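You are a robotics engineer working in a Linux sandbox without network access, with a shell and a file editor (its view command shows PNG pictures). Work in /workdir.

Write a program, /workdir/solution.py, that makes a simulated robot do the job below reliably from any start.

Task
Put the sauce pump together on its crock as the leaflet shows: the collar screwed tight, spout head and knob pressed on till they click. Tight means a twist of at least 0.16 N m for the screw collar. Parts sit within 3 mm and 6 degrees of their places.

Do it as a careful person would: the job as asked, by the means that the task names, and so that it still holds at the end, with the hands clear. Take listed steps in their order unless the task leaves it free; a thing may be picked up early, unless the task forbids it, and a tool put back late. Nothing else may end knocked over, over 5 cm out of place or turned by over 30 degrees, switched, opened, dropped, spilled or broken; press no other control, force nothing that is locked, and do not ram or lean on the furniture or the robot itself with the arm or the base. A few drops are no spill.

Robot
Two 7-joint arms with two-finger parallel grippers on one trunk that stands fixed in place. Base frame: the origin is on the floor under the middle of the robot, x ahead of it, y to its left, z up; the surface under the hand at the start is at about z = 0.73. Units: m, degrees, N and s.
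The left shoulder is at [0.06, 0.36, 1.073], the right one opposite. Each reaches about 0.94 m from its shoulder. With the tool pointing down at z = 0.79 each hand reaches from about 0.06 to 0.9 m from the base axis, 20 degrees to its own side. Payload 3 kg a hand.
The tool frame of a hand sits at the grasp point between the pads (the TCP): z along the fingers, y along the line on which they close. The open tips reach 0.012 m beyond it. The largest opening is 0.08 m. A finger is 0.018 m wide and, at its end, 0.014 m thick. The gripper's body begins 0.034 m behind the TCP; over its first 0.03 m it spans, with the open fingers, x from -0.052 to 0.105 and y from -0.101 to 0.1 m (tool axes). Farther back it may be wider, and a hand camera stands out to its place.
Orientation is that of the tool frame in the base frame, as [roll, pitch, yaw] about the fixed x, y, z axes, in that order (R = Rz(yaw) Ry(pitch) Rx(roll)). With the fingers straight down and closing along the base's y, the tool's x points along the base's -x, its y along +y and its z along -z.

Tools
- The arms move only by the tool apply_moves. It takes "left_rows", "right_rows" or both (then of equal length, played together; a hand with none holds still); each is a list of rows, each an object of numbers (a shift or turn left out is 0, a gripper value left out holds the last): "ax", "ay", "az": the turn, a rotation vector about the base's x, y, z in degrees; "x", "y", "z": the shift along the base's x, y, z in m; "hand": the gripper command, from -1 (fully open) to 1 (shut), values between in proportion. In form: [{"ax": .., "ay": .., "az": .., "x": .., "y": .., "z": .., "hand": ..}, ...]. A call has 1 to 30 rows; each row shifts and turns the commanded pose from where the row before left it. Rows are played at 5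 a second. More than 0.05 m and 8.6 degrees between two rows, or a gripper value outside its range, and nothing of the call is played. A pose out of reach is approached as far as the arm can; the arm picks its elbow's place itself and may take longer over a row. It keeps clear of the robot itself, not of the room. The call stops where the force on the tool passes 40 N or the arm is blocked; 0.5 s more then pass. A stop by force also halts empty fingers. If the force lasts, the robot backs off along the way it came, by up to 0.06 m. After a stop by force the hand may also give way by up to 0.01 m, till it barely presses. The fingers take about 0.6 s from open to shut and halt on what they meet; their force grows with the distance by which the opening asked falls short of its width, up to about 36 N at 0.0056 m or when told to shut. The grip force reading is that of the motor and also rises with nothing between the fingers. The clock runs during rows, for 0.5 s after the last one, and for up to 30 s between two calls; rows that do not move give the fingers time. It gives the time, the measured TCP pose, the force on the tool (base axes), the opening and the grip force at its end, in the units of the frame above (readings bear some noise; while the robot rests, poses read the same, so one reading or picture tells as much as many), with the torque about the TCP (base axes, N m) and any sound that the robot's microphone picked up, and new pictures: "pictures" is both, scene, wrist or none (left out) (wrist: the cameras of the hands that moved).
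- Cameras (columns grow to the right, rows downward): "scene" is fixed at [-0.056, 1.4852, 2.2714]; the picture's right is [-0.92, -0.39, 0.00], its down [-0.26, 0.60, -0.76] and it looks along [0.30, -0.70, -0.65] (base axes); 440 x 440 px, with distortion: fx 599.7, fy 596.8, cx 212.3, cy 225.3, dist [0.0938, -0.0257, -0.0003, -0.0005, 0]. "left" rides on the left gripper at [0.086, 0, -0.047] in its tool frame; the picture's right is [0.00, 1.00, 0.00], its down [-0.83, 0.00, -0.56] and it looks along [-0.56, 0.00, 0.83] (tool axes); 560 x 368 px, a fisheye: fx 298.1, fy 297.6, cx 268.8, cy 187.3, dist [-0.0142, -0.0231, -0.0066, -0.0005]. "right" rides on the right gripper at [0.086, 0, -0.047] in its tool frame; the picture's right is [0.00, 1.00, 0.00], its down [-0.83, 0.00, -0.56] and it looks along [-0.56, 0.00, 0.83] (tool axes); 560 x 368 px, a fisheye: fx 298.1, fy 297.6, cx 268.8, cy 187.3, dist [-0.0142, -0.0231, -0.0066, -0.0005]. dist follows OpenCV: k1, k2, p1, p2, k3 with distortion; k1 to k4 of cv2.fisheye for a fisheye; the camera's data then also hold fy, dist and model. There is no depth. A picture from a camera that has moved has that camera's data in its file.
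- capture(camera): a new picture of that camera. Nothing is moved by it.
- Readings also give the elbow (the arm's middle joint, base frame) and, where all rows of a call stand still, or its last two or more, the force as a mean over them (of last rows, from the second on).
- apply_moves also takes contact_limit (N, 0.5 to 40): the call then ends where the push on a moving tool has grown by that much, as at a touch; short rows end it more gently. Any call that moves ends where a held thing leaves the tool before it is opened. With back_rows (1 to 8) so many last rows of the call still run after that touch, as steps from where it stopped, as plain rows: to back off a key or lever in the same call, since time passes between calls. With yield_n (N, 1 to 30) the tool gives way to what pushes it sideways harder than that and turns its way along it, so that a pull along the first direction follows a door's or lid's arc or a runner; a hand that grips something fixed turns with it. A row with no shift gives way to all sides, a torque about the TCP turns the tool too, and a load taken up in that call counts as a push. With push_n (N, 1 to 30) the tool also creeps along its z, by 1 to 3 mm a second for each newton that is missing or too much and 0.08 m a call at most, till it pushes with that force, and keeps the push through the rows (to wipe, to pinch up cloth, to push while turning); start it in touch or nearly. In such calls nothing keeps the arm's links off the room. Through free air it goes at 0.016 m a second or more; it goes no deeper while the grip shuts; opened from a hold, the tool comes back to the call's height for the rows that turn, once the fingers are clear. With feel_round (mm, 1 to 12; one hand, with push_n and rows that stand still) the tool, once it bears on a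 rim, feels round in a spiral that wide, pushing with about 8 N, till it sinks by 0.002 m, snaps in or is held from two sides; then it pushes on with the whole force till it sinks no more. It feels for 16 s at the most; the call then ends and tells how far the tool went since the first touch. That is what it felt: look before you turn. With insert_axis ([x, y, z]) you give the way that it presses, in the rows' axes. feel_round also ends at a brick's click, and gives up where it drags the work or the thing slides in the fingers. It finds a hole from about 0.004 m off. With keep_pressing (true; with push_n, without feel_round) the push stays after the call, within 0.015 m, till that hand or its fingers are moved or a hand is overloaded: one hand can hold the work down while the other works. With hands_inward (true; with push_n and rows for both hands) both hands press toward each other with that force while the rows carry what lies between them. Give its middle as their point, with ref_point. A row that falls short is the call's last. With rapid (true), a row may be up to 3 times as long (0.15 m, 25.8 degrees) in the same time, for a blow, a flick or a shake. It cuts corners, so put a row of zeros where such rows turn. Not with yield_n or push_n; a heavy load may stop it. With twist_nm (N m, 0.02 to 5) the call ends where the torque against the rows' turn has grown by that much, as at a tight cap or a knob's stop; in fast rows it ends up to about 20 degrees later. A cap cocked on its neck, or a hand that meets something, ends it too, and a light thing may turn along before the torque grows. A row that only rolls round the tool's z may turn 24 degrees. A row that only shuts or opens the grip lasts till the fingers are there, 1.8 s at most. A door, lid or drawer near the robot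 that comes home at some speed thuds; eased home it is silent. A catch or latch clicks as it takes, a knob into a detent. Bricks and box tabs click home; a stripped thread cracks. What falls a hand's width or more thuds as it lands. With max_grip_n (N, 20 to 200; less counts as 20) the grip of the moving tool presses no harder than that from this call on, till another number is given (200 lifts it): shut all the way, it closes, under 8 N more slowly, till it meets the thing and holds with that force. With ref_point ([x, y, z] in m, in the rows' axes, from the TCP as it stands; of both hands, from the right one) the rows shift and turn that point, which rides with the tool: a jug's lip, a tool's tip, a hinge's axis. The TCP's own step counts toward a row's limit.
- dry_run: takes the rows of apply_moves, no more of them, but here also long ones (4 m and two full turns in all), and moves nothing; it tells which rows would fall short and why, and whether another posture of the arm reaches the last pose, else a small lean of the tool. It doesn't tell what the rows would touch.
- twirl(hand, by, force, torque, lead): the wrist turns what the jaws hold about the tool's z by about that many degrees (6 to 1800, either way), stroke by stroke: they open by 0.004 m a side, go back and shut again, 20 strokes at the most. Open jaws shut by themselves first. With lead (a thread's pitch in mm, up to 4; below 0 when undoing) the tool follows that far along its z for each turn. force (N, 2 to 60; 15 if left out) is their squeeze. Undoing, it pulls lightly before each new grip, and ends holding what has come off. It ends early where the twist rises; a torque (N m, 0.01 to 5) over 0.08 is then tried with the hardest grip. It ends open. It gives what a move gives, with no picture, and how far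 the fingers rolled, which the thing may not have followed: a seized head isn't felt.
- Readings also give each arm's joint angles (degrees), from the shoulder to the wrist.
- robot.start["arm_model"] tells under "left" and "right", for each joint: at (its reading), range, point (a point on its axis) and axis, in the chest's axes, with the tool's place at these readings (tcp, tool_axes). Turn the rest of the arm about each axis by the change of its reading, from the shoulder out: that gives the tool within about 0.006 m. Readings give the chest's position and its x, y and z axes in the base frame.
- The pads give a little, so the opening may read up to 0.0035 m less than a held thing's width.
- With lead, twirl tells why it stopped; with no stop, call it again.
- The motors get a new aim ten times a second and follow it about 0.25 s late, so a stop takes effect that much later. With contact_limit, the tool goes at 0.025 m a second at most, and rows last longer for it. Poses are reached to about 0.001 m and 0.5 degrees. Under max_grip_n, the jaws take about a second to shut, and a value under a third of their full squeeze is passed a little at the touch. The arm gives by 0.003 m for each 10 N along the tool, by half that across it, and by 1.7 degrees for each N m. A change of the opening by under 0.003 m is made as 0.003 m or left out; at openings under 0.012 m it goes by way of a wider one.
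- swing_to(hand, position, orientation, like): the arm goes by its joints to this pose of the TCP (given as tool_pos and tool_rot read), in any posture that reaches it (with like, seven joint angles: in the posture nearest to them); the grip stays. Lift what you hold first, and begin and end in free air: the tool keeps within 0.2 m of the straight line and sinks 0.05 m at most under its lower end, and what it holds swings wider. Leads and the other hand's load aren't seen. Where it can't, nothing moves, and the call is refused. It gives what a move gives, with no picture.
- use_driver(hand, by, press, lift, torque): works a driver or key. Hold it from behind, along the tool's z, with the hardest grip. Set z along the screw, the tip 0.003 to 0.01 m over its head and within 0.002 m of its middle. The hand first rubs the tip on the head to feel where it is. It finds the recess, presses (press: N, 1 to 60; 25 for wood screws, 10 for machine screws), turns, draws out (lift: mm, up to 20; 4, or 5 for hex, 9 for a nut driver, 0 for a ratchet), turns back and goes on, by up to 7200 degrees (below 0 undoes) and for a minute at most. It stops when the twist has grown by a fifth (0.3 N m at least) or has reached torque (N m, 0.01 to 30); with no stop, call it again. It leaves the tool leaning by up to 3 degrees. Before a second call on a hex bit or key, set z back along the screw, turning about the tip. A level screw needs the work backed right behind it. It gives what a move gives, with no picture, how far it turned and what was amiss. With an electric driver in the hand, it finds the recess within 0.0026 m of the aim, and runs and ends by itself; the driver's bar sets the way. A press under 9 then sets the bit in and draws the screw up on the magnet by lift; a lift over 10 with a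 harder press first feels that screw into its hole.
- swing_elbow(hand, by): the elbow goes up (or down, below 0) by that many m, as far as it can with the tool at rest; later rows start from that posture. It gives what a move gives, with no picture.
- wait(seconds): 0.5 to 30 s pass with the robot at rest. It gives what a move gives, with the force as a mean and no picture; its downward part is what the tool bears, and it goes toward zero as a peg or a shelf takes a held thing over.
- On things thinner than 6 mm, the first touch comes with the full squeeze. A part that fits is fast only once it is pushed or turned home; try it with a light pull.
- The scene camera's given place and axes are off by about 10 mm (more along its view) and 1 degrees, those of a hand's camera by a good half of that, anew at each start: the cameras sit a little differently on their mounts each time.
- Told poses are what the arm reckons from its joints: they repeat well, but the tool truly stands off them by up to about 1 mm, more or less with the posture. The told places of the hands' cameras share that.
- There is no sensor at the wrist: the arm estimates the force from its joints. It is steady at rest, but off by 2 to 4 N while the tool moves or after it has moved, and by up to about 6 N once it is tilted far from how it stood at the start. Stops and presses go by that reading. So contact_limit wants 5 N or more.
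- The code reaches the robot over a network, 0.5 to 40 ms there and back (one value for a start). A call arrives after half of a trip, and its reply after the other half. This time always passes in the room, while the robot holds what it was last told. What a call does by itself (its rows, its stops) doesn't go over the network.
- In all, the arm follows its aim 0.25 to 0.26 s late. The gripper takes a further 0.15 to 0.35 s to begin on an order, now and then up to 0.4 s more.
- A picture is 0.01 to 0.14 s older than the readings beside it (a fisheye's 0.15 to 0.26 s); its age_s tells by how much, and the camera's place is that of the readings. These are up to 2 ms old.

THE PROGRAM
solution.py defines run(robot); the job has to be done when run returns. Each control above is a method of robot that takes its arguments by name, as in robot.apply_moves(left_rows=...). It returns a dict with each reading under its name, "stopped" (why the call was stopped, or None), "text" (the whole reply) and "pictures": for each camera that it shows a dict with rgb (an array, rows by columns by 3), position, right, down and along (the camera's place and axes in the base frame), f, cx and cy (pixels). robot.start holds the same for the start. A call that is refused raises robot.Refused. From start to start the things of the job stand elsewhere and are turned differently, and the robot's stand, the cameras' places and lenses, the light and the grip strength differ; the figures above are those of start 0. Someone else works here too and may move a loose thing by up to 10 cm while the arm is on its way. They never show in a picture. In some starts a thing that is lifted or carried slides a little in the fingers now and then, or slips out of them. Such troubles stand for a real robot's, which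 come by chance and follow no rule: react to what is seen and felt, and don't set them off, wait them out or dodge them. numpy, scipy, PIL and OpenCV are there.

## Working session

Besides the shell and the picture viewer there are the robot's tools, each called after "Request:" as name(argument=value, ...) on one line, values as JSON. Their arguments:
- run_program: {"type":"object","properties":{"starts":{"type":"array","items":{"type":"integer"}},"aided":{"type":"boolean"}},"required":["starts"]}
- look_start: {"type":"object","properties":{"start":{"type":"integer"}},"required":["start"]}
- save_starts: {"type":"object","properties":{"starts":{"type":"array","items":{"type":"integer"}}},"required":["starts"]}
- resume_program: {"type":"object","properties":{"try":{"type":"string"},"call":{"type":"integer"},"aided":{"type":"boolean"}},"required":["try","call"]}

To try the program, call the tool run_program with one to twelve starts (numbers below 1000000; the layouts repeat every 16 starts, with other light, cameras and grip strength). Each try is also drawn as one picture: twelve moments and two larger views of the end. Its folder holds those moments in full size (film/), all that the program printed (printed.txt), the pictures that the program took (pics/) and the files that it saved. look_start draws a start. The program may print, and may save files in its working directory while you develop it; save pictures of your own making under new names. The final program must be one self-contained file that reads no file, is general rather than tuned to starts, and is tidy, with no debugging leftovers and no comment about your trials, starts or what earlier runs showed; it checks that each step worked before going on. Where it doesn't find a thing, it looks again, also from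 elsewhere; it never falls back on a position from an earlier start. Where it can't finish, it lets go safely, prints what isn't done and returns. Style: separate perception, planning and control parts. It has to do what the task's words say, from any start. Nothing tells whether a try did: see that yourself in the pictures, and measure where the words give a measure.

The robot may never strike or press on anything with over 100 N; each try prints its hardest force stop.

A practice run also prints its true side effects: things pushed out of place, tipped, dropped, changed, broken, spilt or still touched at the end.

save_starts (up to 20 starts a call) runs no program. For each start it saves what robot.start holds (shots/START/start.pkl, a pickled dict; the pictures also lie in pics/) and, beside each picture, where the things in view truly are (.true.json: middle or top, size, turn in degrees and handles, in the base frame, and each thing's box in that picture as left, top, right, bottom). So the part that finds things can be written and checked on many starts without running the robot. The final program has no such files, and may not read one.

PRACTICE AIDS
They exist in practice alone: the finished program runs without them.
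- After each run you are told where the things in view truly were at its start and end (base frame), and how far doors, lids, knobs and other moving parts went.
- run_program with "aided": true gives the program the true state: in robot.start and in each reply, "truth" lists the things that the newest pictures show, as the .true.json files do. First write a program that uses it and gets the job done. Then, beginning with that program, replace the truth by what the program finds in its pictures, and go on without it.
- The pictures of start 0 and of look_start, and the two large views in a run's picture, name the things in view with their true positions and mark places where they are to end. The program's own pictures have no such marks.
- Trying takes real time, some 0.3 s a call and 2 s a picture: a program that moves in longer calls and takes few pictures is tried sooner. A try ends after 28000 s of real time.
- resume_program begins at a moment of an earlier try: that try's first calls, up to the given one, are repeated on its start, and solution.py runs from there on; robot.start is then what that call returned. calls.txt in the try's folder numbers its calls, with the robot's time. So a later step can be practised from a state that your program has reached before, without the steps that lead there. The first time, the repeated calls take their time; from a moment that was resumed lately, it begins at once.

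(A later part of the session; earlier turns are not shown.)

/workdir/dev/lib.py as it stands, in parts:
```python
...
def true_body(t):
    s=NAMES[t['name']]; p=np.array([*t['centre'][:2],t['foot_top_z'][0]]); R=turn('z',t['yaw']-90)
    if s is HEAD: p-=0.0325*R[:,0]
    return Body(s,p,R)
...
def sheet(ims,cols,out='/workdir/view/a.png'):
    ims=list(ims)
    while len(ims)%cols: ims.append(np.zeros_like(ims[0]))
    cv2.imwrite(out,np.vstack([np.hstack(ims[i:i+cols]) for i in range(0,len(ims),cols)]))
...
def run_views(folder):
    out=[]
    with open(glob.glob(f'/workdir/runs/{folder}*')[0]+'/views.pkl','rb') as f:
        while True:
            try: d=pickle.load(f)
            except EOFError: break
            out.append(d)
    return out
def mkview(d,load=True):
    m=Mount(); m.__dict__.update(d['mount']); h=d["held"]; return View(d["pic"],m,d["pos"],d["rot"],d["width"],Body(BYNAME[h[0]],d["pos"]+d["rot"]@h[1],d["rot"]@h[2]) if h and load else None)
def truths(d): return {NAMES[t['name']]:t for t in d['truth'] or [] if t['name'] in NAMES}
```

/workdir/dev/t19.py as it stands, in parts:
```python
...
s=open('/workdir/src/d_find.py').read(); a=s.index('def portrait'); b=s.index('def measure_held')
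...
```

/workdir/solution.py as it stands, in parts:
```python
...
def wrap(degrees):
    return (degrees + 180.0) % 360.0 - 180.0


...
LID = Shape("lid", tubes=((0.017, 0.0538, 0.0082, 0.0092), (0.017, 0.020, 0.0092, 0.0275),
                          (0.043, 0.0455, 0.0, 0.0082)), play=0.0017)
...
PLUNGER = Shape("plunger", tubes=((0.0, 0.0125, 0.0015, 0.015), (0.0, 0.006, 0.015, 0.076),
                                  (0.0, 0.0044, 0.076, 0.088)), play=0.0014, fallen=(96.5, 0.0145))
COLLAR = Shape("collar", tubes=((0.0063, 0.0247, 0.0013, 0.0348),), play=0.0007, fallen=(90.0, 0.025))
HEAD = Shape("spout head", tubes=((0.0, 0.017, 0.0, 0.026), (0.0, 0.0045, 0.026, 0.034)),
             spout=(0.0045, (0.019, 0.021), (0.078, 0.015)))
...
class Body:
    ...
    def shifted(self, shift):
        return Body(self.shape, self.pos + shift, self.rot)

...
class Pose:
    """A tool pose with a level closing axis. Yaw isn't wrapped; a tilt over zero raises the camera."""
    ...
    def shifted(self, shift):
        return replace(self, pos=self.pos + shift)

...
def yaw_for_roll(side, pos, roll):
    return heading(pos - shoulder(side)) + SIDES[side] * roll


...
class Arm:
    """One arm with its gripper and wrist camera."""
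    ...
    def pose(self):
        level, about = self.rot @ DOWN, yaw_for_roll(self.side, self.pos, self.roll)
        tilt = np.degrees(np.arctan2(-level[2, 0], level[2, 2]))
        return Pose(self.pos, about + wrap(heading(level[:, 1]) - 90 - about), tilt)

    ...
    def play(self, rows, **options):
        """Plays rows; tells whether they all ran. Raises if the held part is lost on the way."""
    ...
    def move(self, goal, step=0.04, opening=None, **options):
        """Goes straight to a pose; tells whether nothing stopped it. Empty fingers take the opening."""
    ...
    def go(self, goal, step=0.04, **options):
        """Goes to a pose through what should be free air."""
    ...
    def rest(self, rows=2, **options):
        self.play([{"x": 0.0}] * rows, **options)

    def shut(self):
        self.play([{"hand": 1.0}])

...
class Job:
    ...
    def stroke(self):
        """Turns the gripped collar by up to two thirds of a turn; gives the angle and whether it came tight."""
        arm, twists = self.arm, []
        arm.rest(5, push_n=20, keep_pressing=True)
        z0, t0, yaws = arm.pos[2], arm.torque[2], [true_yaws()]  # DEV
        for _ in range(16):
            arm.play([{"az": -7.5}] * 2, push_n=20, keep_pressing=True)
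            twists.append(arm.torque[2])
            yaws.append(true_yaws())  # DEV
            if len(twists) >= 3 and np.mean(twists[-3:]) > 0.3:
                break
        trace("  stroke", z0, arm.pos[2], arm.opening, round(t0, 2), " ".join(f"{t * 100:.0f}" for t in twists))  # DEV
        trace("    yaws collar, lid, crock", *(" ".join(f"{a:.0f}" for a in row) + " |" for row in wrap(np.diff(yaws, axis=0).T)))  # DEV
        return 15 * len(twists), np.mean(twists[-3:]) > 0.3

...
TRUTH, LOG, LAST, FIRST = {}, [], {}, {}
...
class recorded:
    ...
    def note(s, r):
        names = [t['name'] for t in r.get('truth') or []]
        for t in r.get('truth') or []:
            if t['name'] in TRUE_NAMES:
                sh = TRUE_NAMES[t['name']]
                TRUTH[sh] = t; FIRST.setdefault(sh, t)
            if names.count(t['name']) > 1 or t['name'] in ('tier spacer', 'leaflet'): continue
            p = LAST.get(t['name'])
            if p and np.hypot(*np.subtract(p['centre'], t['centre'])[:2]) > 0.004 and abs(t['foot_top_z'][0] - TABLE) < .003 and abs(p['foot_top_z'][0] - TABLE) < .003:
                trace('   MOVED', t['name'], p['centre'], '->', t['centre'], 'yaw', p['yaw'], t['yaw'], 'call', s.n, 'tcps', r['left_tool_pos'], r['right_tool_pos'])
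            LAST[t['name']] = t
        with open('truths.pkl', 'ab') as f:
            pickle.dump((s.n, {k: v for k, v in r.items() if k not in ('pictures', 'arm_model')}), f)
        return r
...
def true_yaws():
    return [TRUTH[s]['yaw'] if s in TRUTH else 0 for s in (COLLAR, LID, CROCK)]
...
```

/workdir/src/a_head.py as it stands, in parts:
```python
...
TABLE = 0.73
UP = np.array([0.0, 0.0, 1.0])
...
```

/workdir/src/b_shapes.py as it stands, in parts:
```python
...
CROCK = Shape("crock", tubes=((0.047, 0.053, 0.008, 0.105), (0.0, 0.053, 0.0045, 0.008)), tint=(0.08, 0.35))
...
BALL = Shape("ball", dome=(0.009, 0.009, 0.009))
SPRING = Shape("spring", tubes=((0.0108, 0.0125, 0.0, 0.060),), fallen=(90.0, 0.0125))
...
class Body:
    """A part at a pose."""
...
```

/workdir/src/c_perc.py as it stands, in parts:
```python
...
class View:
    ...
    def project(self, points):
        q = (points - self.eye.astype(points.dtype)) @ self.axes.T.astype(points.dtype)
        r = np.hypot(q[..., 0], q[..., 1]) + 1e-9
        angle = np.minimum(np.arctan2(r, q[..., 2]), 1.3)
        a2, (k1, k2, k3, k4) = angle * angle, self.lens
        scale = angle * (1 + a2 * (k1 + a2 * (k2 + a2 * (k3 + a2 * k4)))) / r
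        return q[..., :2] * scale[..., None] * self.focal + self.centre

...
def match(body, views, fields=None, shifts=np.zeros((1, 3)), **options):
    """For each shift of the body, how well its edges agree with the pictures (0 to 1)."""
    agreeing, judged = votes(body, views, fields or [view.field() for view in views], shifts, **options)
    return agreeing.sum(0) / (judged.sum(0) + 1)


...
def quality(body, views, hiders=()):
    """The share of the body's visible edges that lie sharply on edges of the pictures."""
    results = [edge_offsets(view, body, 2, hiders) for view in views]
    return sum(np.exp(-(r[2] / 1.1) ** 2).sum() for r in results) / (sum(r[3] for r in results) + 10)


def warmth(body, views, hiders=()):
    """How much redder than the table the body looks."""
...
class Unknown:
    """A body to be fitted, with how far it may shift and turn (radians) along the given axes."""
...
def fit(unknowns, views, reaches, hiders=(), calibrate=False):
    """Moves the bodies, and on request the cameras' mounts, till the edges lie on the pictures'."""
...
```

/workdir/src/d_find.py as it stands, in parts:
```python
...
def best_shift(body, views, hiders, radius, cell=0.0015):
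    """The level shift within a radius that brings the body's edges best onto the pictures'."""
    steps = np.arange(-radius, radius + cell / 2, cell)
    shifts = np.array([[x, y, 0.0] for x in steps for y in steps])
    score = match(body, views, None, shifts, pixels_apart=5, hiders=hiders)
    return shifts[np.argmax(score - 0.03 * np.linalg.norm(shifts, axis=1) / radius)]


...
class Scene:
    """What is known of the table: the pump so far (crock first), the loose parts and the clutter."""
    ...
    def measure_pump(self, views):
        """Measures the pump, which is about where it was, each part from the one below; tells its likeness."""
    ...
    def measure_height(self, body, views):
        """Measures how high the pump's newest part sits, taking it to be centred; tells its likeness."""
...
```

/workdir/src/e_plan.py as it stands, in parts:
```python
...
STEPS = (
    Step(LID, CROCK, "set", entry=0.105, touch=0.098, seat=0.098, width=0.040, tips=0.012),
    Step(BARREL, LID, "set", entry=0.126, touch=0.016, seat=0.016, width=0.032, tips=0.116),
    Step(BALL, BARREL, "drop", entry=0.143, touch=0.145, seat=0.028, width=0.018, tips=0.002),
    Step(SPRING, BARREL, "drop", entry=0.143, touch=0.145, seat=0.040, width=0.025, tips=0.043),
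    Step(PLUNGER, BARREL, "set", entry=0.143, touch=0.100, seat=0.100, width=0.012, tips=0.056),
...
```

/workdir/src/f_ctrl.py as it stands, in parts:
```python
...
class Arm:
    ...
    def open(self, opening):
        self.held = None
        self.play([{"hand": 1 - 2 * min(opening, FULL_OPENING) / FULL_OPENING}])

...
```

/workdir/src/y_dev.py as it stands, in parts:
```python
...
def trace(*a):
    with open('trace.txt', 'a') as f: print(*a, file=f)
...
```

```bash
cd /workdir/dev && rm -f ../view/a.png && cat > t21.py <<'EOF'
from lib import *
import re
ims=[]
for run in sys.argv[1:]:
    calls=[int(l.split()[-1]) for l in open(glob.glob(f'/workdir/runs/{run}')[0]+'/trace.txt') if 'bore view' in l]
    for d in run_views(run):
        if d['call'] not in calls: continue
        T=truths(d); v=mkview(d); c=true_body(T[CROCK])
        u=v.project(c.pos+.143*UP).astype(int); print(run,d['call'],d['pos'],u,(v.eye-c.pos).round(4))
        im=np.clip(cv2.copyMakeBorder(np.asarray(d['pic']['rgb'],'f4'),60,60,60,60,0)[u[1]:u[1]+120,u[0]:u[0]+120],0,255)
        ims.append(cv2.resize((255*(im/255)**.7).astype('u1')[...,::-1],None,fx=3,fy=3,interpolation=cv2.INTER_CUBIC))
sheet(ims[::2]+ims[1::2],len(ims)//2)
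EOF
python t21.py 018_start0 018_start1 018_start6; python - <<'EOF'
import pickle,numpy as np
def load(r):
    out=[]
    with open(f'/workdir/runs/{r}/truths.pkl','rb') as f:
        while True:
            try: out.append(pickle.load(f))
            except EOFError: return dict(out)
R=load('018_start1')
print(R[300].keys()); print(R[299]['text'])
for n in range(296,307): print(n,R[n]['left_joint angles'],R[n]['left_tool_pos'],R[n]['left_tool_rot'])
for n in range(232,290): print(n,R[n]['left_force'],R[n]['left_ft_torque'],R[n]['left_tool_pos'],R[n]['left_joint angles'][6])
EOF
```

```text
018_start0 108 [ 0.6983 -0.007   0.9121] [285 100] [0.0054 0.0044 0.2638]
018_start0 135 [ 0.6984 -0.0073  0.9128] [284 101] [0.0052 0.0043 0.2648]
018_start1 105 [0.6734 0.0859 0.9121] [282  82] [-0.0084 -0.0062  0.2499]
018_start1 132 [0.6737 0.086  0.9122] [281  83] [-0.0079 -0.0063  0.2499]
018_start6 143 [0.6183 0.1101 0.9126] [264 103] [-2.000e-04 -5.000e-04  2.597e-01]
018_start6 173 [0.6626 0.0556 0.913 ] [268 109] [-0.0006  0.002   0.26  ]
dict_keys(['stopped', 'text', 'time_s', 'left_tool_pos', 'left_tool_rot', 'left_force', 'left_ft_torque', 'left_grip_width', 'left_grip_force', 'left_joint angles', 'left_elbow', 'left hand out of reach, approached as far as the arm can', 'right_tool_pos', 'right_tool_rot', 'right_force', 'right_ft_torque', 'right_grip_width', 'right_grip_force', 'right_joint angles', 'right_elbow', "left joints allow a turn about the tool's z of", 'chest position', 'chest axes', 'truth'])
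time_s: 508.4
left_tool_pos: [0.8236, 0.0091, 0.9565]
left_tool_rot: [179.9, 14.9, 166.0]
left_force: [0.2, 0.1, -0.4]
left_mean force: [0.08, -0.08, -0.23]
left_ft_torque: [-0.01, 0.03, 0.07]
left_grip_width: 0.08
left_grip_force: 0.0
left_joint angles: [6.7, 65.2, 42.5, 46.8, -45.1, 64.8, 24.9]
left_elbow: [0.3639, 0.268, 1.1499]
right_tool_pos: [0.3815, -0.4791, 1.0798]
right_tool_rot: [179.7, -0.4, -179.8]
right_force: [-0.8, 0.4, -0.7]
right_mean force: [-0.82, 0.51, -0.83]
right_ft_torque: [0.01, -0.1, -0.02]
right_grip_width: 0.08
right_grip_force: 0.2
right_joint angles: [11.1, -42.4, -27.9, 151.5, -19.6, 69.0, -3.2]
right_elbow: [-0.089, -0.429, 1.3561]
left joints allow a turn about the tool's z of: [230.0, -100.0]
chest position: [-0.0001, 0.0, 1.073]
chest axes: [[1.0, 0.0, 0.0], [0.0, 1.0, 0.0], [0.0, 0.0, 1.0]]
296 [-54.1, -43.8, 29.9, 151.7, 21.4, 69.1, -39.4] [0.3815, 0.48, 1.081] [179.6, 0.1, 180.0]
297 [-54.1, -43.8, 29.9, 151.7, 21.3, 69.1, -39.4] [0.3815, 0.48, 1.081] [179.6, 0.1, 180.0]
298 [6.9, 65.4, 42.4, 46.4, -45.1, 65.3, 24.8] [0.8231, 0.0092, 0.9561] [179.9, 14.6, 166.0]
299 [6.7, 65.2, 42.5, 46.8, -45.1, 64.8, 24.9] [0.8236, 0.0091, 0.9565] [179.9, 14.9, 166.0]
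300 [16.7, 74.5, 35.3, 22.0, -33.1, 76.5, -3.4] [0.8231, 0.009, 0.9567] [-179.8, 10.9, 147.4]
301 [15.7, 72.7, 34.9, 25.5, -32.9, 75.6, -3.7] [0.8225, 0.0096, 0.9567] [179.7, 10.4, 146.4]
302 [16.3, 73.1, 34.0, 24.2, -31.6, 76.4, -5.7] [0.8209, 0.0095, 0.9571] [179.8, 10.2, 144.8]
303 [15.6, 72.2, 34.1, 26.3, -31.7, 75.6, -5.3] [0.8211, 0.0098, 0.957] [179.8, 10.1, 144.8]
304 [15.6, 72.2, 34.1, 26.3, -31.7, 75.6, -5.3] [0.8211, 0.0098, 0.957] [179.8, 10.1, 144.8]
305 [16.7, 69.2, 27.7, 27.5, -24.7, 75.9, -6.2] [0.8195, 0.0103, 0.9765] [180.0, 10.3, 144.9]
306 [16.6, 69.2, 27.8, 27.5, -24.8, 75.9, -6.2] [0.8196, 0.0106, 0.9766] [-179.9, 10.3, 144.9]
232 [0.9, -0.2, 0.0] [0.14, 0.14, 0.12] [0.6961, 0.1485, 0.955] 69.9
233 [1.1, -0.7, -0.6] [0.14, 0.24, 0.09] [0.6956, 0.1478, 0.9548] 90.7
234 [1.0, -0.4, -0.4] [0.11, 0.2, 0.16] [0.6956, 0.1478, 0.9548] 90.6
235 [1.4, -1.2, -0.6] [0.13, 0.2, 0.02] [0.6958, 0.1482, 0.9042] 91.5
236 [2.1, 0.6, 0.1] [-0.01, 0.19, 0.0] [0.6957, 0.1484, 0.8917] 91.5
237 [0.4, 1.0, 0.2] [-0.11, 0.06, 0.0] [0.6956, 0.1482, 0.8855] 91.5
238 [0.2, 1.0, 0.3] [-0.12, 0.11, -0.02] [0.6957, 0.1482, 0.8856] 91.5
239 [-8.4, 4.9, 21.5] [-0.05, 0.45, -0.02] [0.6959, 0.148, 0.8856] 91.4
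240 [-7.1, 0.0, 19.7] [0.2, 0.21, 0.01] [0.6961, 0.1481, 0.8857] 77.9
241 [-8.7, 3.0, 19.8] [0.48, 0.26, 0.06] [0.696, 0.1482, 0.8856] 64.1
242 [-7.8, 3.6, 22.3] [-0.04, 0.18, 0.07] [0.696, 0.1483, 0.8854] 50.6
243 [-6.8, 2.7, 19.5] [0.32, 0.21, 0.27] [0.6964, 0.1487, 0.8852] 36.9
244 [-4.9, 5.0, 19.6] [-0.18, 0.34, 0.28] [0.6965, 0.1488, 0.8851] 22.7
245 [-5.7, 3.3, 21.9] [0.16, 0.0, 0.19] [0.6965, 0.1489, 0.8849] 8.9
246 [-6.3, 4.2, 22.3] [-0.12, -0.15, 0.13] [0.6967, 0.1491, 0.8848] -5.1
247 [-4.2, 3.0, 19.7] [-0.08, 0.13, 0.09] [0.6968, 0.1492, 0.8847] -18.8
248 [-2.7, 3.4, 17.8] [-0.01, 0.2, 0.27] [0.6972, 0.1494, 0.8846] -32.8
249 [-3.0, 3.5, 20.5] [-0.11, 0.39, 0.15] [0.6974, 0.1494, 0.8845] -46.6
250 [-3.6, 3.0, 20.1] [0.05, 0.4, 0.11] [0.6975, 0.1494, 0.8844] -60.5
251 [-1.5, 3.4, 20.5] [0.18, 0.37, 0.15] [0.6977, 0.1493, 0.8842] -74.3
252 [-1.7, 3.9, 20.0] [0.29, 0.45, 0.03] [0.6978, 0.1491, 0.8842] -87.7
253 [2.3, 3.0, 19.5] [0.21, 0.41, 0.14] [0.6979, 0.1491, 0.8841] -101.6
254 [1.5, 2.0, 18.7] [0.17, 0.43, 0.22] [0.6979, 0.149, 0.884] -115.4
255 [0.3, 0.6, 20.1] [0.39, 0.07, 0.21] [0.6981, 0.1488, 0.8839] -129.2
256 [4.9, -1.4, 0.7] [0.14, 0.15, 0.13] [0.6971, 0.1493, 0.884] -129.5
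257 [1.2, -0.7, 0.1] [0.1, 0.13, 0.16] [0.6954, 0.1492, 0.884] -129.4
258 [1.0, -1.0, -2.5] [0.17, 0.26, 0.02] [0.6956, 0.1489, 0.904] -130.2
259 [1.4, 0.4, -2.2] [-0.06, 0.34, 0.14] [0.6956, 0.1489, 0.9548] -131.8
260 [0.8, -0.6, -1.1] [0.13, 0.18, 0.2] [0.6955, 0.1487, 0.9554] 78.3
261 [0.7, -2.5, 0.7] [0.15, 0.08, 0.26] [0.6959, 0.1492, 0.9549] 92.2
262 [0.7, -2.4, 0.8] [0.16, 0.08, 0.25] [0.6957, 0.1492, 0.9545] 92.0
263 [0.2, -0.4, 0.0] [-0.08, 0.14, 0.23] [0.696, 0.1484, 0.9043] 93.2
264 [1.4, 0.1, 0.0] [0.0, 0.15, 0.07] [0.6968, 0.1495, 0.8918] 92.7
265 [0.8, -1.4, 0.5] [0.09, 0.14, 0.06] [0.6965, 0.1496, 0.8857] 92.3
266 [0.8, -1.6, 0.6] [0.07, 0.1, 0.05] [0.6965, 0.1496, 0.8857] 92.3
267 [-5.8, 2.7, 21.4] [0.27, 0.33, 0.01] [0.6975, 0.1487, 0.8854] 92.3
268 [-3.8, 1.9, 20.4] [0.15, 0.36, 0.08] [0.6976, 0.1488, 0.8853] 78.9
269 [-4.3, 0.4, 19.5] [0.27, 0.35, 0.24] [0.6977, 0.1487, 0.8852] 65.1
270 [-2.6, -0.1, 18.5] [0.29, 0.3, 0.09] [0.6977, 0.1487, 0.8851] 51.3
271 [-0.9, 0.8, 18.5] [-0.03, 0.19, 0.12] [0.6978, 0.1485, 0.8849] 37.6
272 [-2.1, 0.9, 21.0] [0.0, 0.25, 0.17] [0.6976, 0.1485, 0.8851] 23.8
273 [-3.6, 1.5, 20.3] [-0.13, 0.13, 0.23] [0.6976, 0.1484, 0.885] 10.0
274 [-2.2, 1.9, 21.1] [-0.18, 0.39, 0.05] [0.6976, 0.1484, 0.8849] -4.0
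275 [-1.1, 1.4, 18.4] [-0.1, 0.19, 0.23] [0.6976, 0.1483, 0.8848] -17.6
276 [-1.5, 1.9, 18.4] [-0.09, 0.32, 0.17] [0.6976, 0.1483, 0.8846] -31.3
277 [-2.1, -0.6, 20.3] [0.05, 0.46, 0.06] [0.6975, 0.1482, 0.8843] -45.1
278 [-5.7, 2.9, 22.5] [0.35, 0.27, 0.13] [0.6975, 0.1481, 0.8841] -58.9
279 [-0.6, 0.2, 20.2] [0.21, 0.55, 0.22] [0.6973, 0.1482, 0.884] -72.7
280 [-3.1, 2.4, 19.3] [-0.01, 0.55, 0.34] [0.6974, 0.1482, 0.8839] -86.4
281 [-2.9, 1.8, 20.2] [0.21, 0.66, 0.16] [0.6973, 0.1482, 0.8838] -100.1
282 [-2.5, 1.8, 20.4] [0.24, 0.61, 0.43] [0.6976, 0.1484, 0.8838] -113.9
283 [4.1, -2.1, 1.7] [0.18, 0.34, 0.23] [0.6971, 0.1486, 0.8839] -114.2
284 [2.4, -1.4, 2.6] [0.19, 0.37, 0.15] [0.6962, 0.1491, 0.8841] -114.2
285 [1.3, -2.0, -1.3] [0.3, 0.32, 0.08] [0.6965, 0.1493, 0.9031] -115.0
286 [1.1, -1.1, -2.4] [0.3, 0.07, 0.19] [0.6958, 0.1488, 0.9556] -116.9
287 [1.1, -0.9, -1.9] [0.3, 0.13, 0.12] [0.6958, 0.1488, 0.9553] -116.8
288 [-1.5, -0.9, -1.0] [0.12, -0.06, 0.09] [0.7888, 0.1704, 0.9559] -137.2
289 [-1.9, -1.1, -1.0] [0.15, -0.05, 0.24] [0.7885, 0.1701, 0.9549] -137.0
```

View /workdir/view/a.png

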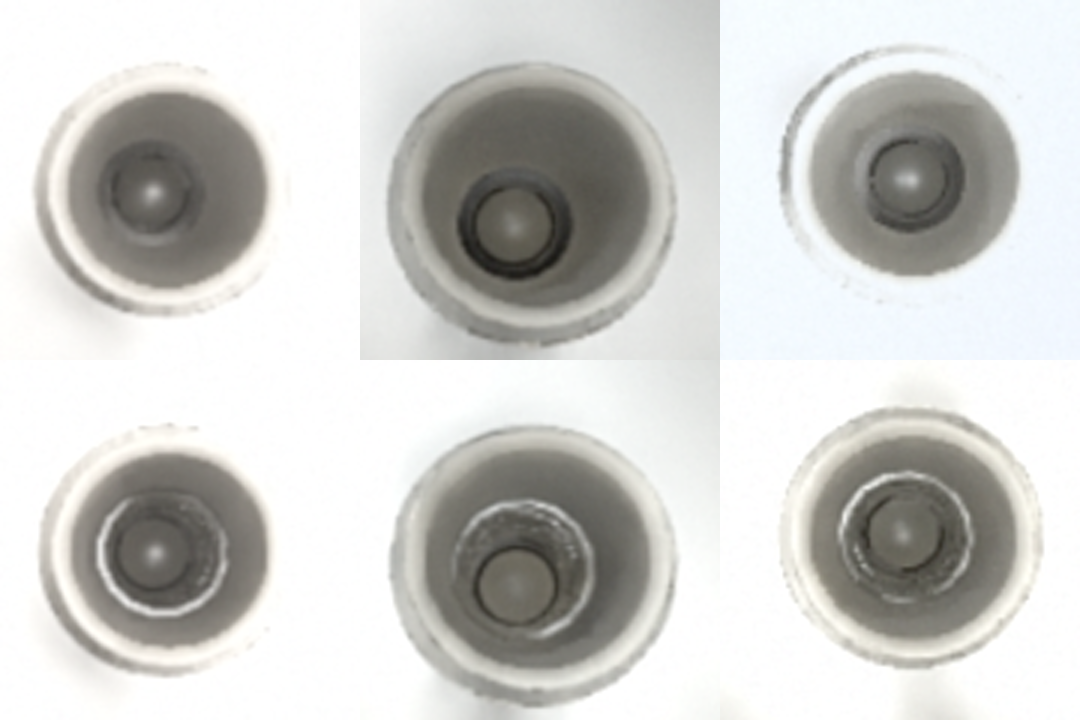

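```bash
cd /workdir && sed -n 357,366p runs/018_start6/calls.txt && cp solution.py /tmp/sol_dev.py && cat src/[a-y]_*.py > solution.py && cat >> solution.py <<'EOF'

def run(robot):
    robot = recorded(robot)
    arm = Arm(robot, 'left')
    def stroke(push, tag, n=16, **o):
        arm.rest(5, push_n=push, keep_pressing=True)
        t0, tw, yaws = arm.torque[2], [], [true_yaws()]
        for _ in range(n):
            arm.play([{"az": -7.5}] * 2, push_n=push, keep_pressing=True)
            tw.append(arm.torque[2]); yaws.append(true_yaws())
        print(tag, push, arm.pos[2], round(t0, 2), " ".join(f"{t * 100:.0f}" for t in tw), 'mean', np.mean(tw).round(3), arm.force, arm.sounds)
        print("    yaws", *(" ".join(f"{a:.0f}" for a in row) + " |" for row in wrap(np.diff(yaws, axis=0).T)), TRUTH[CROCK]['centre'], TRUTH[COLLAR]['foot_top_z'])
    def back(shut=True):
        arm.rest(5, push_n=1, keep_pressing=True); arm.open(0.064)
        arm.move(arm.pose.shifted(0.01 * UP), step=0.005)
        arm.rest(2, pictures='wrist')
        c = np.array([*TRUTH[COLLAR]['centre'][:2], 0.8856])
        p = Pose(c, max(yaw_for_roll('left', c, r) for r in (-150, 90)))
        arm.go(p.shifted(0.01 * UP)); arm.move(p, step=0.003)
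        if shut: arm.shut()
    def limited(push, tag, limit):
        arm.rest(5, push_n=push, keep_pressing=True)
        y0, t0 = arm.pose.yaw, true_yaws()
        arm.play([{"az": -8.0}] * 30, push_n=push, keep_pressing=True, twist_nm=limit)
        print(tag, push, limit, 'turned', round(y0 - arm.pose.yaw), arm.reply['stopped'], arm.torque, wrap(np.subtract(true_yaws(), t0)))
    arm.rest(2, pictures='wrist')
    stroke(20, 'first'); back()
    stroke(20, 'slip'); back()
    stroke(30, 'slip'); back(False)
    stroke(30, 'open'); back(False)
    stroke(20, 'open'); back()
    stroke(10, 'slip'); back()
    for limit in (0.15, 0.25):
        limited(30, 'tight', limit); back(False)
        limited(30, 'open', limit); back()
    arm.open(0.064); arm.move(arm.pose.shifted(0.08 * UP))
EOF
```

```text
357 645.2 s apply_moves
358 646.4 s apply_moves
359 647.3 s apply_moves
360 648.7 s apply_moves
361 650.0 s apply_moves
362 651.2 s apply_moves
363 652.8 s apply_moves
364 654.3 s apply_moves
365 655.2 s apply_moves
366 656.1 s apply_moves
```

Request:
resume_program(try="018_start6", call=363, aided=true)

```text
start 6: the program ran to its end; ended at 899 s after 185 calls; force stops 1, the hardest at 40 N; side effects: none; picture: runs/019_start6/film.png
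truly, at the start (base frame, m): sauce crock middle [0.685, 0.118, 0.782], turned -87.0 degrees; crock lid middle [0.744, 0.286, 0.744], turned 138.0 degrees; pump barrel middle [0.78, -0.005, 0.794], turned 28.0 degrees; valve ball middle [0.723, -0.085, 0.739], turned 23.0 degrees; pump spring middle [0.795, 0.091, 0.76], turned -124.0 degrees; pump plunger middle [0.789, 0.157, 0.774], turned 131.0 degrees; screw collar middle [0.606, 0.29, 0.747], turned 76.0 degrees; spout head middle [0.578, 0.166, 0.747], turned 178.0 degrees; push knob middle [0.51, 0.197, 0.74], turned 64.0 degrees; large tier middle [0.56, -0.247, 0.743], turned -90.0 degrees; small parts board middle [0.55, -0.037, 0.742], turned -90.0 degrees; fountain basin middle [0.73, -0.232, 0.745], turned -90.0 degrees; crank grip middle [0.6, 0.475, 0.752], turned -90.0 degrees; tier spacer middle [0.54, -0.377, 0.738], turned -90.0 degrees; fountain base middle [0.69, -0.417, 0.772], turned -90.0 degrees; crank nut middle [0.67, 0.475, 0.741], turned -90.0 degrees
truly, at the end (base frame, m): sauce crock middle [0.703, 0.113, 0.782], turned -82.0 degrees; crock lid middle [0.703, 0.113, 0.842], turned 29.0 degrees; pump plunger middle [0.704, 0.113, 0.874], turned -119.0 degrees; screw collar middle [0.703, 0.113, 0.859], turned -51.0 degrees; spout head middle [0.712, -0.059, 0.747], turned 91.0 degrees; push knob middle [0.51, 0.197, 0.74], turned 64.0 degrees; leaflet middle [0.943, 0.139, 0.863], turned -91.0 degrees; small parts board middle [0.55, -0.037, 0.742], turned -90.0 degrees; tier spacer middle [0.54, -0.457, 0.738], turned -90.0 degrees; tier spacer middle [0.54, -0.377, 0.738], turned -90.0 degrees; fountain basin middle [0.73, -0.232, 0.745], turned -90.0 degrees; crank nut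 middle [0.67, 0.475, 0.741], turned -90.0 degrees; crank grip middle [0.6, 0.475, 0.752], turned -90.0 degrees; large tier middle [0.56, -0.247, 0.743], turned -90.0 degrees
first 20 0.8832 0.01 1 -7 7 1 -10 1 4 28 32 34 34 36 13 31 34 39 mean 0.174 [-0.6 -0.5 21. ] []
    yaws -15 -15 -15 -15 -15 -15 -15 -14 -15 -15 -14 -15 -15 -15 -15 -15 | 0 0 0 0 0 0 0 -1 -9 -15 -15 -14 -16 -15 -14 -15 | 0 0 0 0 0 0 0 0 -9 -14 -1 -10 -2 0 0 -12 | [0.695, 0.119, 0.782] [0.842, 0.877]
slip 20 0.8852 0.04 30 47 50 28 38 27 36 27 40 45 33 22 31 28 34 31 mean 0.342 [-1.7  0.2 19.8] []
    yaws -14 -15 -14 -16 -15 -14 -15 -16 -14 -16 -15 -15 -15 -15 -15 -15 | -14 -15 -15 -15 -15 -15 -15 -15 -15 -15 -15 -15 -15 -15 -15 -15 | -13 -11 -1 -10 -1 0 0 -1 -6 -13 -14 -13 -9 -1 0 -1 | [0.695, 0.118, 0.782] [0.842, 0.877]
slip 30 0.8852 -0.04 46 32 45 33 50 50 23 51 39 68 -4 40 42 17 41 55 mean 0.392 [-2.4 -0.7 30.5] []
    yaws -14 -16 -14 -15 -15 -15 -16 -14 -15 -15 -3 -15 -14 -15 -15 -15 | -14 -15 -15 -15 -15 -15 -15 -15 -15 -15 -3 -14 -15 -15 -15 -15 | -14 -14 -14 0 -1 -9 -14 -1 0 -14 0 -9 -13 -13 -14 -14 | [0.701, 0.115, 0.782] [0.842, 0.877]
open 30 0.8831 -0.06 1 -7 -5 -3 8 -10 -6 -2 -4 0 2 -3 5 14 3 1 mean -0.004 [-7.1  0.7 31.7] []
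    yaws 0 0 0 0 0 0 0 0 0 0 0 0 0 0 0 0 | 0 0 0 0 0 0 0 0 0 0 0 0 0 0 0 0 | 0 0 0 0 0 0 0 0 0 0 0 0 0 0 0 0 | [0.701, 0.115, 0.782] [0.842, 0.877]
open 20 0.8834 -0.11 1 4 5 0 8 2 -7 1 -2 4 -1 -1 5 8 0 1 mean 0.018 [-5.9 -2.3 21.8] []
    yaws 0 -1 0 0 0 0 0 0 0 0 0 0 0 0 0 0 | 0 0 0 0 0 0 0 0 0 0 0 0 0 0 0 0 | 0 0 0 0 0 0 0 0 0 0 0 0 0 0 0 0 | [0.701, 0.116, 0.782] [0.842, 0.877]
slip 10 0.8852 -0.03 5 14 16 16 19 20 5 20 16 20 22 16 22 8 27 9 mean 0.159 [0.7 0.5 9.7] []
    yaws -14 -15 -15 -15 -14 -15 -15 -15 -15 -15 -14 -15 -15 -15 -14 -16 | -15 -14 -15 -15 -15 -15 -15 -14 -15 -15 -15 -15 -15 -14 -15 -15 | -1 -8 -9 -1 -7 -2 -1 -2 -1 -2 -1 -4 -11 -1 0 -1 | [0.7, 0.114, 0.782] [0.842, 0.877]
tight 30 0.15 turned 1 stopped in row 2 (left hand): the torque grew by the amount asked; the commanded pose is now the measured one [-0.2   0.01  0.05] [ 1. -1. -3.]
open 30 0.15 turned 125 stopped in row 17 (left hand): the torque grew by the amount asked; the commanded pose is now the measured one [-0.17 -0.14 -0.01] [0. 0. 0.]
tight 30 0.25 turned 3 stopped in row 2 (left hand): the torque grew by the amount asked; the commanded pose is now the measured one [-0.02  0.03  0.06] [-2. -1. -5.]
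open 30 0.25 turned 150 stopped in row 20 (left hand): the torque grew by the amount asked; the commanded pose is now the measured one [-0.28 -0.02  0.03] [-1. -1.  0.]
```

```bash
cd /workdir && cat src/[a-y]_*.py > solution.py && cat >> solution.py <<'EOF'

def run(robot):
    robot = recorded(robot)
    arm = Arm(robot, 'left')
    def show(tag):
        arm.rest(2, pictures='both')
        print(tag, {s.name: (t['yaw'], t['tilt'], t['foot_top_z']) for s, t in TRUTH.items() if s in (CROCK, LID, COLLAR, PLUNGER, HEAD)}, arm.torque, arm.force, arm.sounds)
    show('start')
    for a in (10, 10, -10, -10):
        arm.play([{"az": a / 4}] * 4); show(a)
    for k in range(4):
        arm.play([{"z": 0.001}] * 2); show('pull')
    arm.play([{"z": -0.001}] * 8)
    arm.open(0.064); arm.move(arm.pose.shifted(0.08 * UP)); show('end')
EOF
```

```text
(no output)
```

Request:
resume_program(try="018_start6", call=420, aided=true)

```text
start 6: the program ran to its end; ended at 755 s after 21 calls; force stops 0; side effects: none; picture: runs/020_start6/film.png
truly, at the start (base frame, m): sauce crock middle [0.685, 0.118, 0.782], turned -87.0 degrees; crock lid middle [0.744, 0.286, 0.744], turned 138.0 degrees; pump barrel middle [0.78, -0.005, 0.794], turned 28.0 degrees; valve ball middle [0.723, -0.085, 0.739], turned 23.0 degrees; pump spring middle [0.795, 0.091, 0.76], turned -124.0 degrees; pump plunger middle [0.789, 0.157, 0.774], turned 131.0 degrees; screw collar middle [0.606, 0.29, 0.747], turned 76.0 degrees; spout head middle [0.578, 0.166, 0.747], turned 178.0 degrees; push knob middle [0.51, 0.197, 0.74], turned 64.0 degrees; large tier middle [0.56, -0.247, 0.743], turned -90.0 degrees; small parts board middle [0.55, -0.037, 0.742], turned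 -90.0 degrees; fountain basin middle [0.73, -0.232, 0.745], turned -90.0 degrees; crank grip middle [0.6, 0.475, 0.752], turned -90.0 degrees; tier spacer middle [0.54, -0.377, 0.738], turned -90.0 degrees; fountain base middle [0.69, -0.417, 0.772], turned -90.0 degrees; crank nut middle [0.67, 0.475, 0.741], turned -90.0 degrees
truly, at the end (base frame, m): sauce crock middle [0.694, 0.119, 0.782], turned -109.0 degrees; crock lid middle [0.694, 0.119, 0.842], turned 105.0 degrees; pump plunger middle [0.693, 0.12, 0.874], turned 25.0 degrees; screw collar middle [0.694, 0.119, 0.859], turned 25.0 degrees; spout head middle [0.662, 0.13, 0.924], turned -107.0 degrees; push knob middle [0.51, 0.197, 0.74], turned 64.0 degrees; leaflet middle [0.943, 0.139, 0.863], turned -91.0 degrees; small parts board middle [0.55, -0.037, 0.742], turned -90.0 degrees; tier spacer middle [0.54, -0.457, 0.738], turned -90.0 degrees; tier spacer middle [0.54, -0.377, 0.738], turned -90.0 degrees; crank nut middle [0.67, 0.475, 0.741], turned -90.0 degrees; fountain basin middle [0.73, -0.232, 0.745], turned -90.0 degrees; crank grip middle [0.6, 0.475, 0.752], turned -90.0 degrees; large tier middle [0.56, -0.247, 0.743], turned -90.0 degrees
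start {'crock': (-109.0, 0, [0.73, 0.835]), 'lid': (105.0, 0, [0.828, 0.856]), 'plunger': (25.0, 0, [0.83, 0.918]), 'collar': (25.0, 0, [0.842, 0.877]), 'spout head': (-107.0, 0, [0.906, 0.941])} [-0.14 -0.01 -0.1 ] [0.6 0.  0.5] []
10 {'crock': (-109.0, 0, [0.73, 0.835]), 'lid': (105.0, 0, [0.828, 0.856]), 'plunger': (35.0, 0, [0.83, 0.918]), 'collar': (25.0, 0, [0.842, 0.877]), 'spout head': (-97.0, 0, [0.906, 0.941])} [-0.11  0.07 -0.06] [ 0.6 -0.3  0.3] []
10 {'crock': (-109.0, 0, [0.73, 0.835]), 'lid': (105.0, 0, [0.828, 0.856]), 'plunger': (45.0, 0, [0.83, 0.918]), 'collar': (25.0, 0, [0.842, 0.877]), 'spout head': (-88.0, 0, [0.906, 0.941])} [-0.36 -0.04 -0.07] [-0.4  1.3 -0.7] []
-10 {'crock': (-109.0, 0, [0.73, 0.835]), 'lid': (105.0, 0, [0.828, 0.856]), 'plunger': (35.0, 0, [0.83, 0.918]), 'collar': (25.0, 0, [0.842, 0.877]), 'spout head': (-97.0, 0, [0.906, 0.941])} [-0.11  0.13 -0.05] [-0.2  0.5 -1.1] []
-10 {'crock': (-109.0, 0, [0.73, 0.835]), 'lid': (105.0, 0, [0.828, 0.856]), 'plunger': (25.0, 0, [0.83, 0.918]), 'collar': (25.0, 0, [0.842, 0.877]), 'spout head': (-107.0, 0, [0.906, 0.941])} [-0.27  0.07 -0.09] [ 0.9  0.2 -1.7] []
pull {'crock': (-109.0, 0, [0.73, 0.835]), 'lid': (105.0, 0, [0.828, 0.856]), 'plunger': (25.0, 0, [0.832, 0.92]), 'collar': (25.0, 0, [0.842, 0.877]), 'spout head': (-107.0, 0, [0.908, 0.943])} [-0.28  0.08 -0.04] [ 1.2  1.4 -1.6] []
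pull {'crock': (-109.0, 0, [0.73, 0.835]), 'lid': (105.0, 0, [0.828, 0.856]), 'plunger': (25.0, 0, [0.834, 0.922]), 'collar': (25.0, 0, [0.842, 0.877]), 'spout head': (-107.0, 0, [0.91, 0.945])} [-0.22 -0.07 -0.06] [-0.5  1.4 -0.7] []
pull {'crock': (-109.0, 0, [0.73, 0.835]), 'lid': (105.0, 0, [0.828, 0.856]), 'plunger': (25.0, 0, [0.836, 0.924]), 'collar': (25.0, 0, [0.842, 0.877]), 'spout head': (-107.0, 0, [0.912, 0.947])} [-0.21 -0.12 -0.06] [-0.3  1.8 -1.8] []
pull {'crock': (-109.0, 0, [0.73, 0.835]), 'lid': (105.0, 0, [0.828, 0.856]), 'plunger': (25.0, 0, [0.838, 0.926]), 'collar': (25.0, 0, [0.842, 0.877]), 'spout head': (-107.0, 0, [0.914, 0.949])} [-0.12 -0.06 -0.01] [-0.4  0.5 -1.9] []
end {'crock': (-109.0, 0, [0.73, 0.835]), 'lid': (105.0, 0, [0.828, 0.856]), 'plunger': (25.0, 0, [0.83, 0.918]), 'collar': (25.0, 0, [0.842, 0.877]), 'spout head': (-107.0, 0, [0.906, 0.941])} [-0.27 -0.03 -0.07] [ 0.   1.5 -0.1] []
```

```bash
cd /workdir/dev && cat t19.py; cat > t22.py <<'EOF'
from lib import *
# likeness of each part at its seat, in views over the pump, present or not
for run in sys.argv[1:]:
    print(run); 
    for d in run_views(run)[12:]:
        T=truths(d)
        if CROCK not in T or d['held']: continue
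        c=true_body(T[CROCK]); v=mkview(d)
        bore=np.hypot(*(c.pos-v.eye)[:2])<0.015
        if np.hypot(*(c.pos-d['pos'])[:2])>0.02 and not bore: continue
        on=[s for s in STEPS if s.shape in T and np.hypot(*(true_body(T[s.shape]).pos-c.pos)[:2])<0.005]
        k=max([STEPS.index(s) for s in on],default=-1)
        if bore: k=2 if SPRING not in [s.shape for s in on] else 3
        out=f"{d['call']} {'bore' if bore else ''}"
        for j in ((2,3) if bore else (k,[i for i in range(k+1,9) if i not in (2,3)][0])):
            if j>7 or j<0: continue
            st=STEPS[j]; S=Scene(); S.pump=[c]+[Body(s.shape,c.pos+s.seat*UP,true_body(T[s.shape]).rot if s.shape in T else np.eye(3)) for s in STEPS[:j] if s.way!='drop']
            for b in S.pump:
                if b.shape is COLLAR: b.pos[2]=true_body(T[COLLAR]).pos[2]
            h=0.019 if st.shape is BALL else st.seat
            if st.shape is COLLAR: h=true_body(T[COLLAR]).pos[2]-TABLE if j<=k else st.touch
            b=Body(st.shape,c.pos+h*UP,c.rot)
            if bore:
                S.measure_pump([v]); b.pos[:2]=S.pump[-1].pos[:2]; b=b.shifted(best_shift(b,[v],S.pump,0.002,0.0005))
                fit([Unknown(b,np.array([.001,.001,.002,1e-4,1e-4,1e-4]))],[v],(2,1.5),S.pump)
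                out+=f" | {st.shape.name} {'IN ' if j<=k else 'out'} match {match(b,[v],hiders=S.pump)[0]:.2f} q {quality(b,[v],S.pump):.2f} w {warmth(b,[v],S.pump):.2f}"
                continue
            S.pump.append(b); s0=S.measure_pump([v]); s=S.measure_height(S.pump[-1],[v])
            out+=f" | {st.shape.name} {'IN ' if j<=k else 'out'} pump {s0:.2f} part {s:.2f} dz {(S.pump[-1].pos[2]-TABLE-h)*1e3:.1f}"
        print(out,flush=True)
EOF
python t22.py 018_start0 018_start1 018_start6 017_start28
```

```text
from lib import *
import inspect
rng=np.random.default_rng(0)
K=float(sys.argv[1])
s=open('/workdir/src/d_find.py').read(); a=s.index('def portrait'); b=s.index('def measure_held')
exec(s[a:b].replace('200 * view.faint, 200 * view.faint',f'{K} * view.faint, {K*1.5} * view.faint'),mod.__dict__); portrait=mod.portrait
for run in ('016_start28','017_start28','017_start24'):
  D=run_views(run); cur=None
  for d in D:
    if not d['held']: cur=None; continue
    v=mkview(d); sh=BYNAME[d['held'][0]]
    if cur!=sh:
        cur=sh; H=Body(sh,*d['held'][1:]); b=Body(sh,d['pos']+d['rot']@H.pos,d['rot']@H.rot); L=portrait(b,v); n=0
        continue
    n+=1
    if n>2: continue
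    b=Body(sh,d['pos']+d['rot']@H.pos,d['rot']@H.rot); t=time.time()
    s,m=measure_held(b,L,v); h=in_tool(m,d['pos'],d['rot']); t=time.time()-t; errs=[]
    for k in range(2):
        p=b.turned(d['rot']@turn('y',rng.uniform(-10,10))@d['rot'].T,d['pos']+d['rot']@PAD_MIDDLE).shifted(d['rot']@[rng.uniform(-.004,.004),0,rng.uniform(-.009,.002)])
        s2,m2=measure_held(p,L,v); errs.append(round(float(np.linalg.norm(m2.at(.009)-m.at(.009))*1e3),1))
    print(sh.name[:5],len(L.marks[0]),f"{s:.2f}",((h.pos-H.pos)*1e3).round(1),round(upright_tilt(h)-upright_tilt(H),1),errs,f'{t:.1f}s',end=' | ' if n==1 else '\n')
018_start0
52  | lid IN  pump 0.72 part 0.70 dz 0.5 | barrel out pump 0.56 part 0.31 dz -0.1
82  | barrel IN  pump 0.76 part 0.73 dz 0.2 | plunger out pump 0.66 part 0.00 dz -0.2
106  | barrel IN  pump 0.69 part 0.63 dz -0.3 | plunger out pump 0.57 part -0.02 dz -0.3
108 bore | ball IN  match 0.63 q 0.39 w 0.03 | spring out match 0.64 q 0.50 w 0.06
133  | spring IN  pump 0.76 part 0.00 dz 0.0 | plunger out pump 0.65 part -0.01 dz 0.3
135 bore | ball IN  match 0.82 q 0.63 w 0.02 | spring IN  match 0.80 q 0.61 w 0.02
162  | plunger IN  pump 0.72 part 0.59 dz -0.3 | collar out pump 0.61 part 0.30 dz -4.4
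229  | collar IN  pump 0.76 part 0.69 dz -0.4 | spout head out pump 0.61 part 0.09 dz -1.9
231  | collar IN  pump 0.77 part 0.71 dz -0.6 | spout head out pump 0.61 part 0.13 dz -0.2
260  | collar IN  pump 0.77 part 0.68 dz -0.4 | spout head out pump 0.60 part 0.13 dz -1.4
288  | collar IN  pump 0.76 part 0.71 dz -0.5 | spout head out pump 0.60 part 0.16 dz -11.3
316  | collar IN  pump 0.78 part 0.73 dz -0.5 | spout head out pump 0.62 part -0.02 dz 8.0
344  | collar IN  pump 0.78 part 0.74 dz -0.7 | spout head out pump 0.60 part 0.15 dz 9.4
367  | collar IN  pump 0.79 part 0.77 dz -0.9 | spout head out pump 0.62 part 0.07 dz -1.0
406  | spout head IN  pump 0.67 part 0.65 dz -0.0 | knob out pump 0.57 part 0.05 dz 2.1
443  | knob IN  pump 0.67 part 0.82 dz 0.6
018_start1
52  | lid IN  pump 0.75 part 0.58 dz 0.3 | barrel out pump 0.56 part 0.25 dz -0.1
79  | barrel IN  pump 0.77 part 0.72 dz -0.0 | plunger out pump 0.66 part 0.05 dz -6.1
103  | ball IN  pump 0.74 part 0.00 dz 0.0 | plunger out pump 0.64 part 0.05 dz -4.9
105 bore | ball IN  match 0.90 q 0.70 w 0.09 | spring out match 0.60 q 0.40 w 0.16
130  | spring IN  pump 0.75 part 0.00 dz 0.0 | plunger out pump 0.64 part 0.06 dz -5.1
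132 bore | ball IN  match 0.91 q 0.68 w 0.10 | spring IN  match 0.82 q 0.47 w 0.12
178  | plunger IN  pump 0.76 part 0.59 dz -0.1 | collar out pump 0.62 part 0.30 dz -10.1
203  | collar IN  pump 0.76 part 0.72 dz -0.5 | spout head out pump 0.60 part 0.08 dz 0.3
205  | collar IN  pump 0.76 part 0.75 dz -0.3 | spout head out pump 0.60 part 0.05 dz 6.8
234  | collar IN  pump 0.76 part 0.72 dz -0.2 | spout head out pump 0.59 part 0.06 dz 9.4
262  | collar IN  pump 0.77 part 0.74 dz -0.4 | spout head out pump 0.60 part 0.07 dz 10.2
287  | collar IN  pump 0.80 part 0.71 dz -0.1 | spout head out pump 0.63 part 0.10 dz 5.0
018_start6
87  | lid IN  pump 0.72 part 0.63 dz 0.5 | barrel out pump 0.54 part 0.27 dz -3.1
114  | barrel IN  pump 0.70 part 0.68 dz -0.1 | plunger out pump 0.61 part 0.01 dz -5.1
141  | ball IN  pump 0.75 part 0.00 dz 0.0 | plunger out pump 0.64 part -0.02 dz 0.1
143 bore | ball IN  match 0.78 q 0.35 w 0.04 | spring out match 0.70 q 0.49 w 0.10
171  | spring IN  pump 0.70 part 0.00 dz 0.0 | plunger out pump 0.60 part -0.00 dz -2.8
173 bore | ball IN  match 0.70 q 0.62 w 0.05 | spring IN  match 0.74 q 0.41 w 0.08
219  | plunger IN  pump 0.63 part 0.59 dz -0.2 | collar out pump 0.49 part 0.19 dz -2.4
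244  | collar IN  pump 0.75 part 0.70 dz -0.8 | spout head out pump 0.57 part 0.09 dz 12.3
246  | collar IN  pump 0.76 part 0.73 dz -0.1 | spout head out pump 0.62 part 0.07 dz 0.8
275  | collar IN  pump 0.76 part 0.71 dz -0.5 | spout head out pump 0.62 part 0.09 dz 2.3
303  | collar IN  pump 0.76 part 0.74 dz -0.5 | spout head out pump 0.62 part 0.09 dz -0.3
331  | collar IN  pump 0.79 part 0.75 dz -0.6 | spout head out pump 0.65 part 0.08 dz 2.0
359  | collar IN  pump 0.76 part 0.74 dz -0.3 | spout head out pump 0.61 part 0.08 dz 0.3
379  | collar IN  pump 0.71 part 0.74 dz -0.1 | spout head out pump 0.57 part 0.06 dz -3.9
427  | spout head IN  pump 0.68 part 0.62 dz -0.1 | knob out pump 0.56 part 0.08 dz 2.7
462  | knob IN  pump 0.65 part 0.80 dz -0.0
017_start28
51  | lid IN  pump 0.75 part 0.62 dz 0.2 | barrel out pump 0.56 part 0.19 dz -6.8
53  | lid IN  pump 0.77 part 0.63 dz 0.1 | barrel out pump 0.58 part 0.31 dz -1.7
55  | lid IN  pump 0.73 part 0.62 dz -0.1 | barrel out pump 0.57 part 0.27 dz -1.7
57  | lid IN  pump 0.71 part 0.59 dz -0.1 | barrel out pump 0.51 part 0.32 dz -11.2
59  | lid IN  pump 0.74 part 0.66 dz -0.4 | barrel out pump 0.56 part 0.28 dz -2.7
84  | barrel IN  pump 0.66 part 0.65 dz -0.9 | plunger out pump 0.62 part -0.04 dz 4.0
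88  | barrel IN  pump 0.70 part 0.65 dz -0.3 | plunger out pump 0.62 part -0.03 dz -2.2
90  | barrel IN  pump 0.73 part 0.73 dz -0.6 | plunger out pump 0.64 part 0.03 dz -10.7
92  | barrel IN  pump 0.69 part 0.70 dz -0.2 | plunger out pump 0.61 part 0.04 dz 0.4
94  | barrel IN  pump 0.75 part 0.79 dz -0.2 | plunger out pump 0.66 part 0.04 dz -2.4
118  | ball IN  pump 0.70 part 0.00 dz 0.0 | plunger out pump 0.62 part -0.04 dz 2.9
120 bore | ball IN  match 0.84 q 0.65 w 0.14 | spring out match 0.61 q 0.44 w 0.17
148  | spring IN  pump 0.71 part 0.00 dz 0.0 | plunger out pump 0.62 part 0.02 dz -1.2
176  | plunger IN  pump 0.73 part 0.66 dz -0.1 | collar out pump 0.53 part 0.21 dz -8.6
180  | plunger IN  pump 0.70 part 0.59 dz 0.0 | collar out pump 0.58 part 0.22 dz -0.2
182  | plunger IN  pump 0.71 part 0.54 dz -0.0 | collar out pump 0.55 part 0.29 dz -12.8
184  | plunger IN  pump 0.69 part 0.54 dz 0.6 | collar out pump 0.58 part 0.41 dz -12.0
186  | plunger IN  pump 0.69 part 0.60 dz -0.1 | collar out pump 0.53 part 0.30 dz -12.1
232  | collar IN  pump 0.73 part 0.68 dz -0.5 | spout head out pump 0.56 part 0.15 dz 11.8
234  | collar IN  pump 0.78 part 0.74 dz -0.7 | spout head out pump 0.62 part -0.17 dz 8.1
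236  | collar IN  pump 0.77 part 0.72 dz -0.3 | spout head out pump 0.60 part 0.07 dz 4.1
238  | collar IN  pump 0.75 part 0.68 dz -0.4 | spout head out pump 0.56 part 0.07 dz 0.1
240  | collar IN  pump 0.78 part 0.75 dz -0.0 | spout head out pump 0.60 part 0.06 dz -1.2
242  | collar IN  pump 0.76 part 0.72 dz -0.3 | spout head out pump 0.59 part 0.06 dz -7.0
271  | collar IN  pump 0.74 part 0.72 dz -0.5 | spout head out pump 0.58 part 0.07 dz -6.7
299  | collar IN  pump 0.73 part 0.72 dz -0.3 | spout head out pump 0.58 part 0.08 dz -6.9
327  | collar IN  pump 0.74 part 0.73 dz -0.7 | spout head out pump 0.57 part 0.08 dz -8.0
355  | collar IN  pump 0.73 part 0.72 dz -0.4 | spout head out pump 0.57 part 0.08 dz -6.5
```

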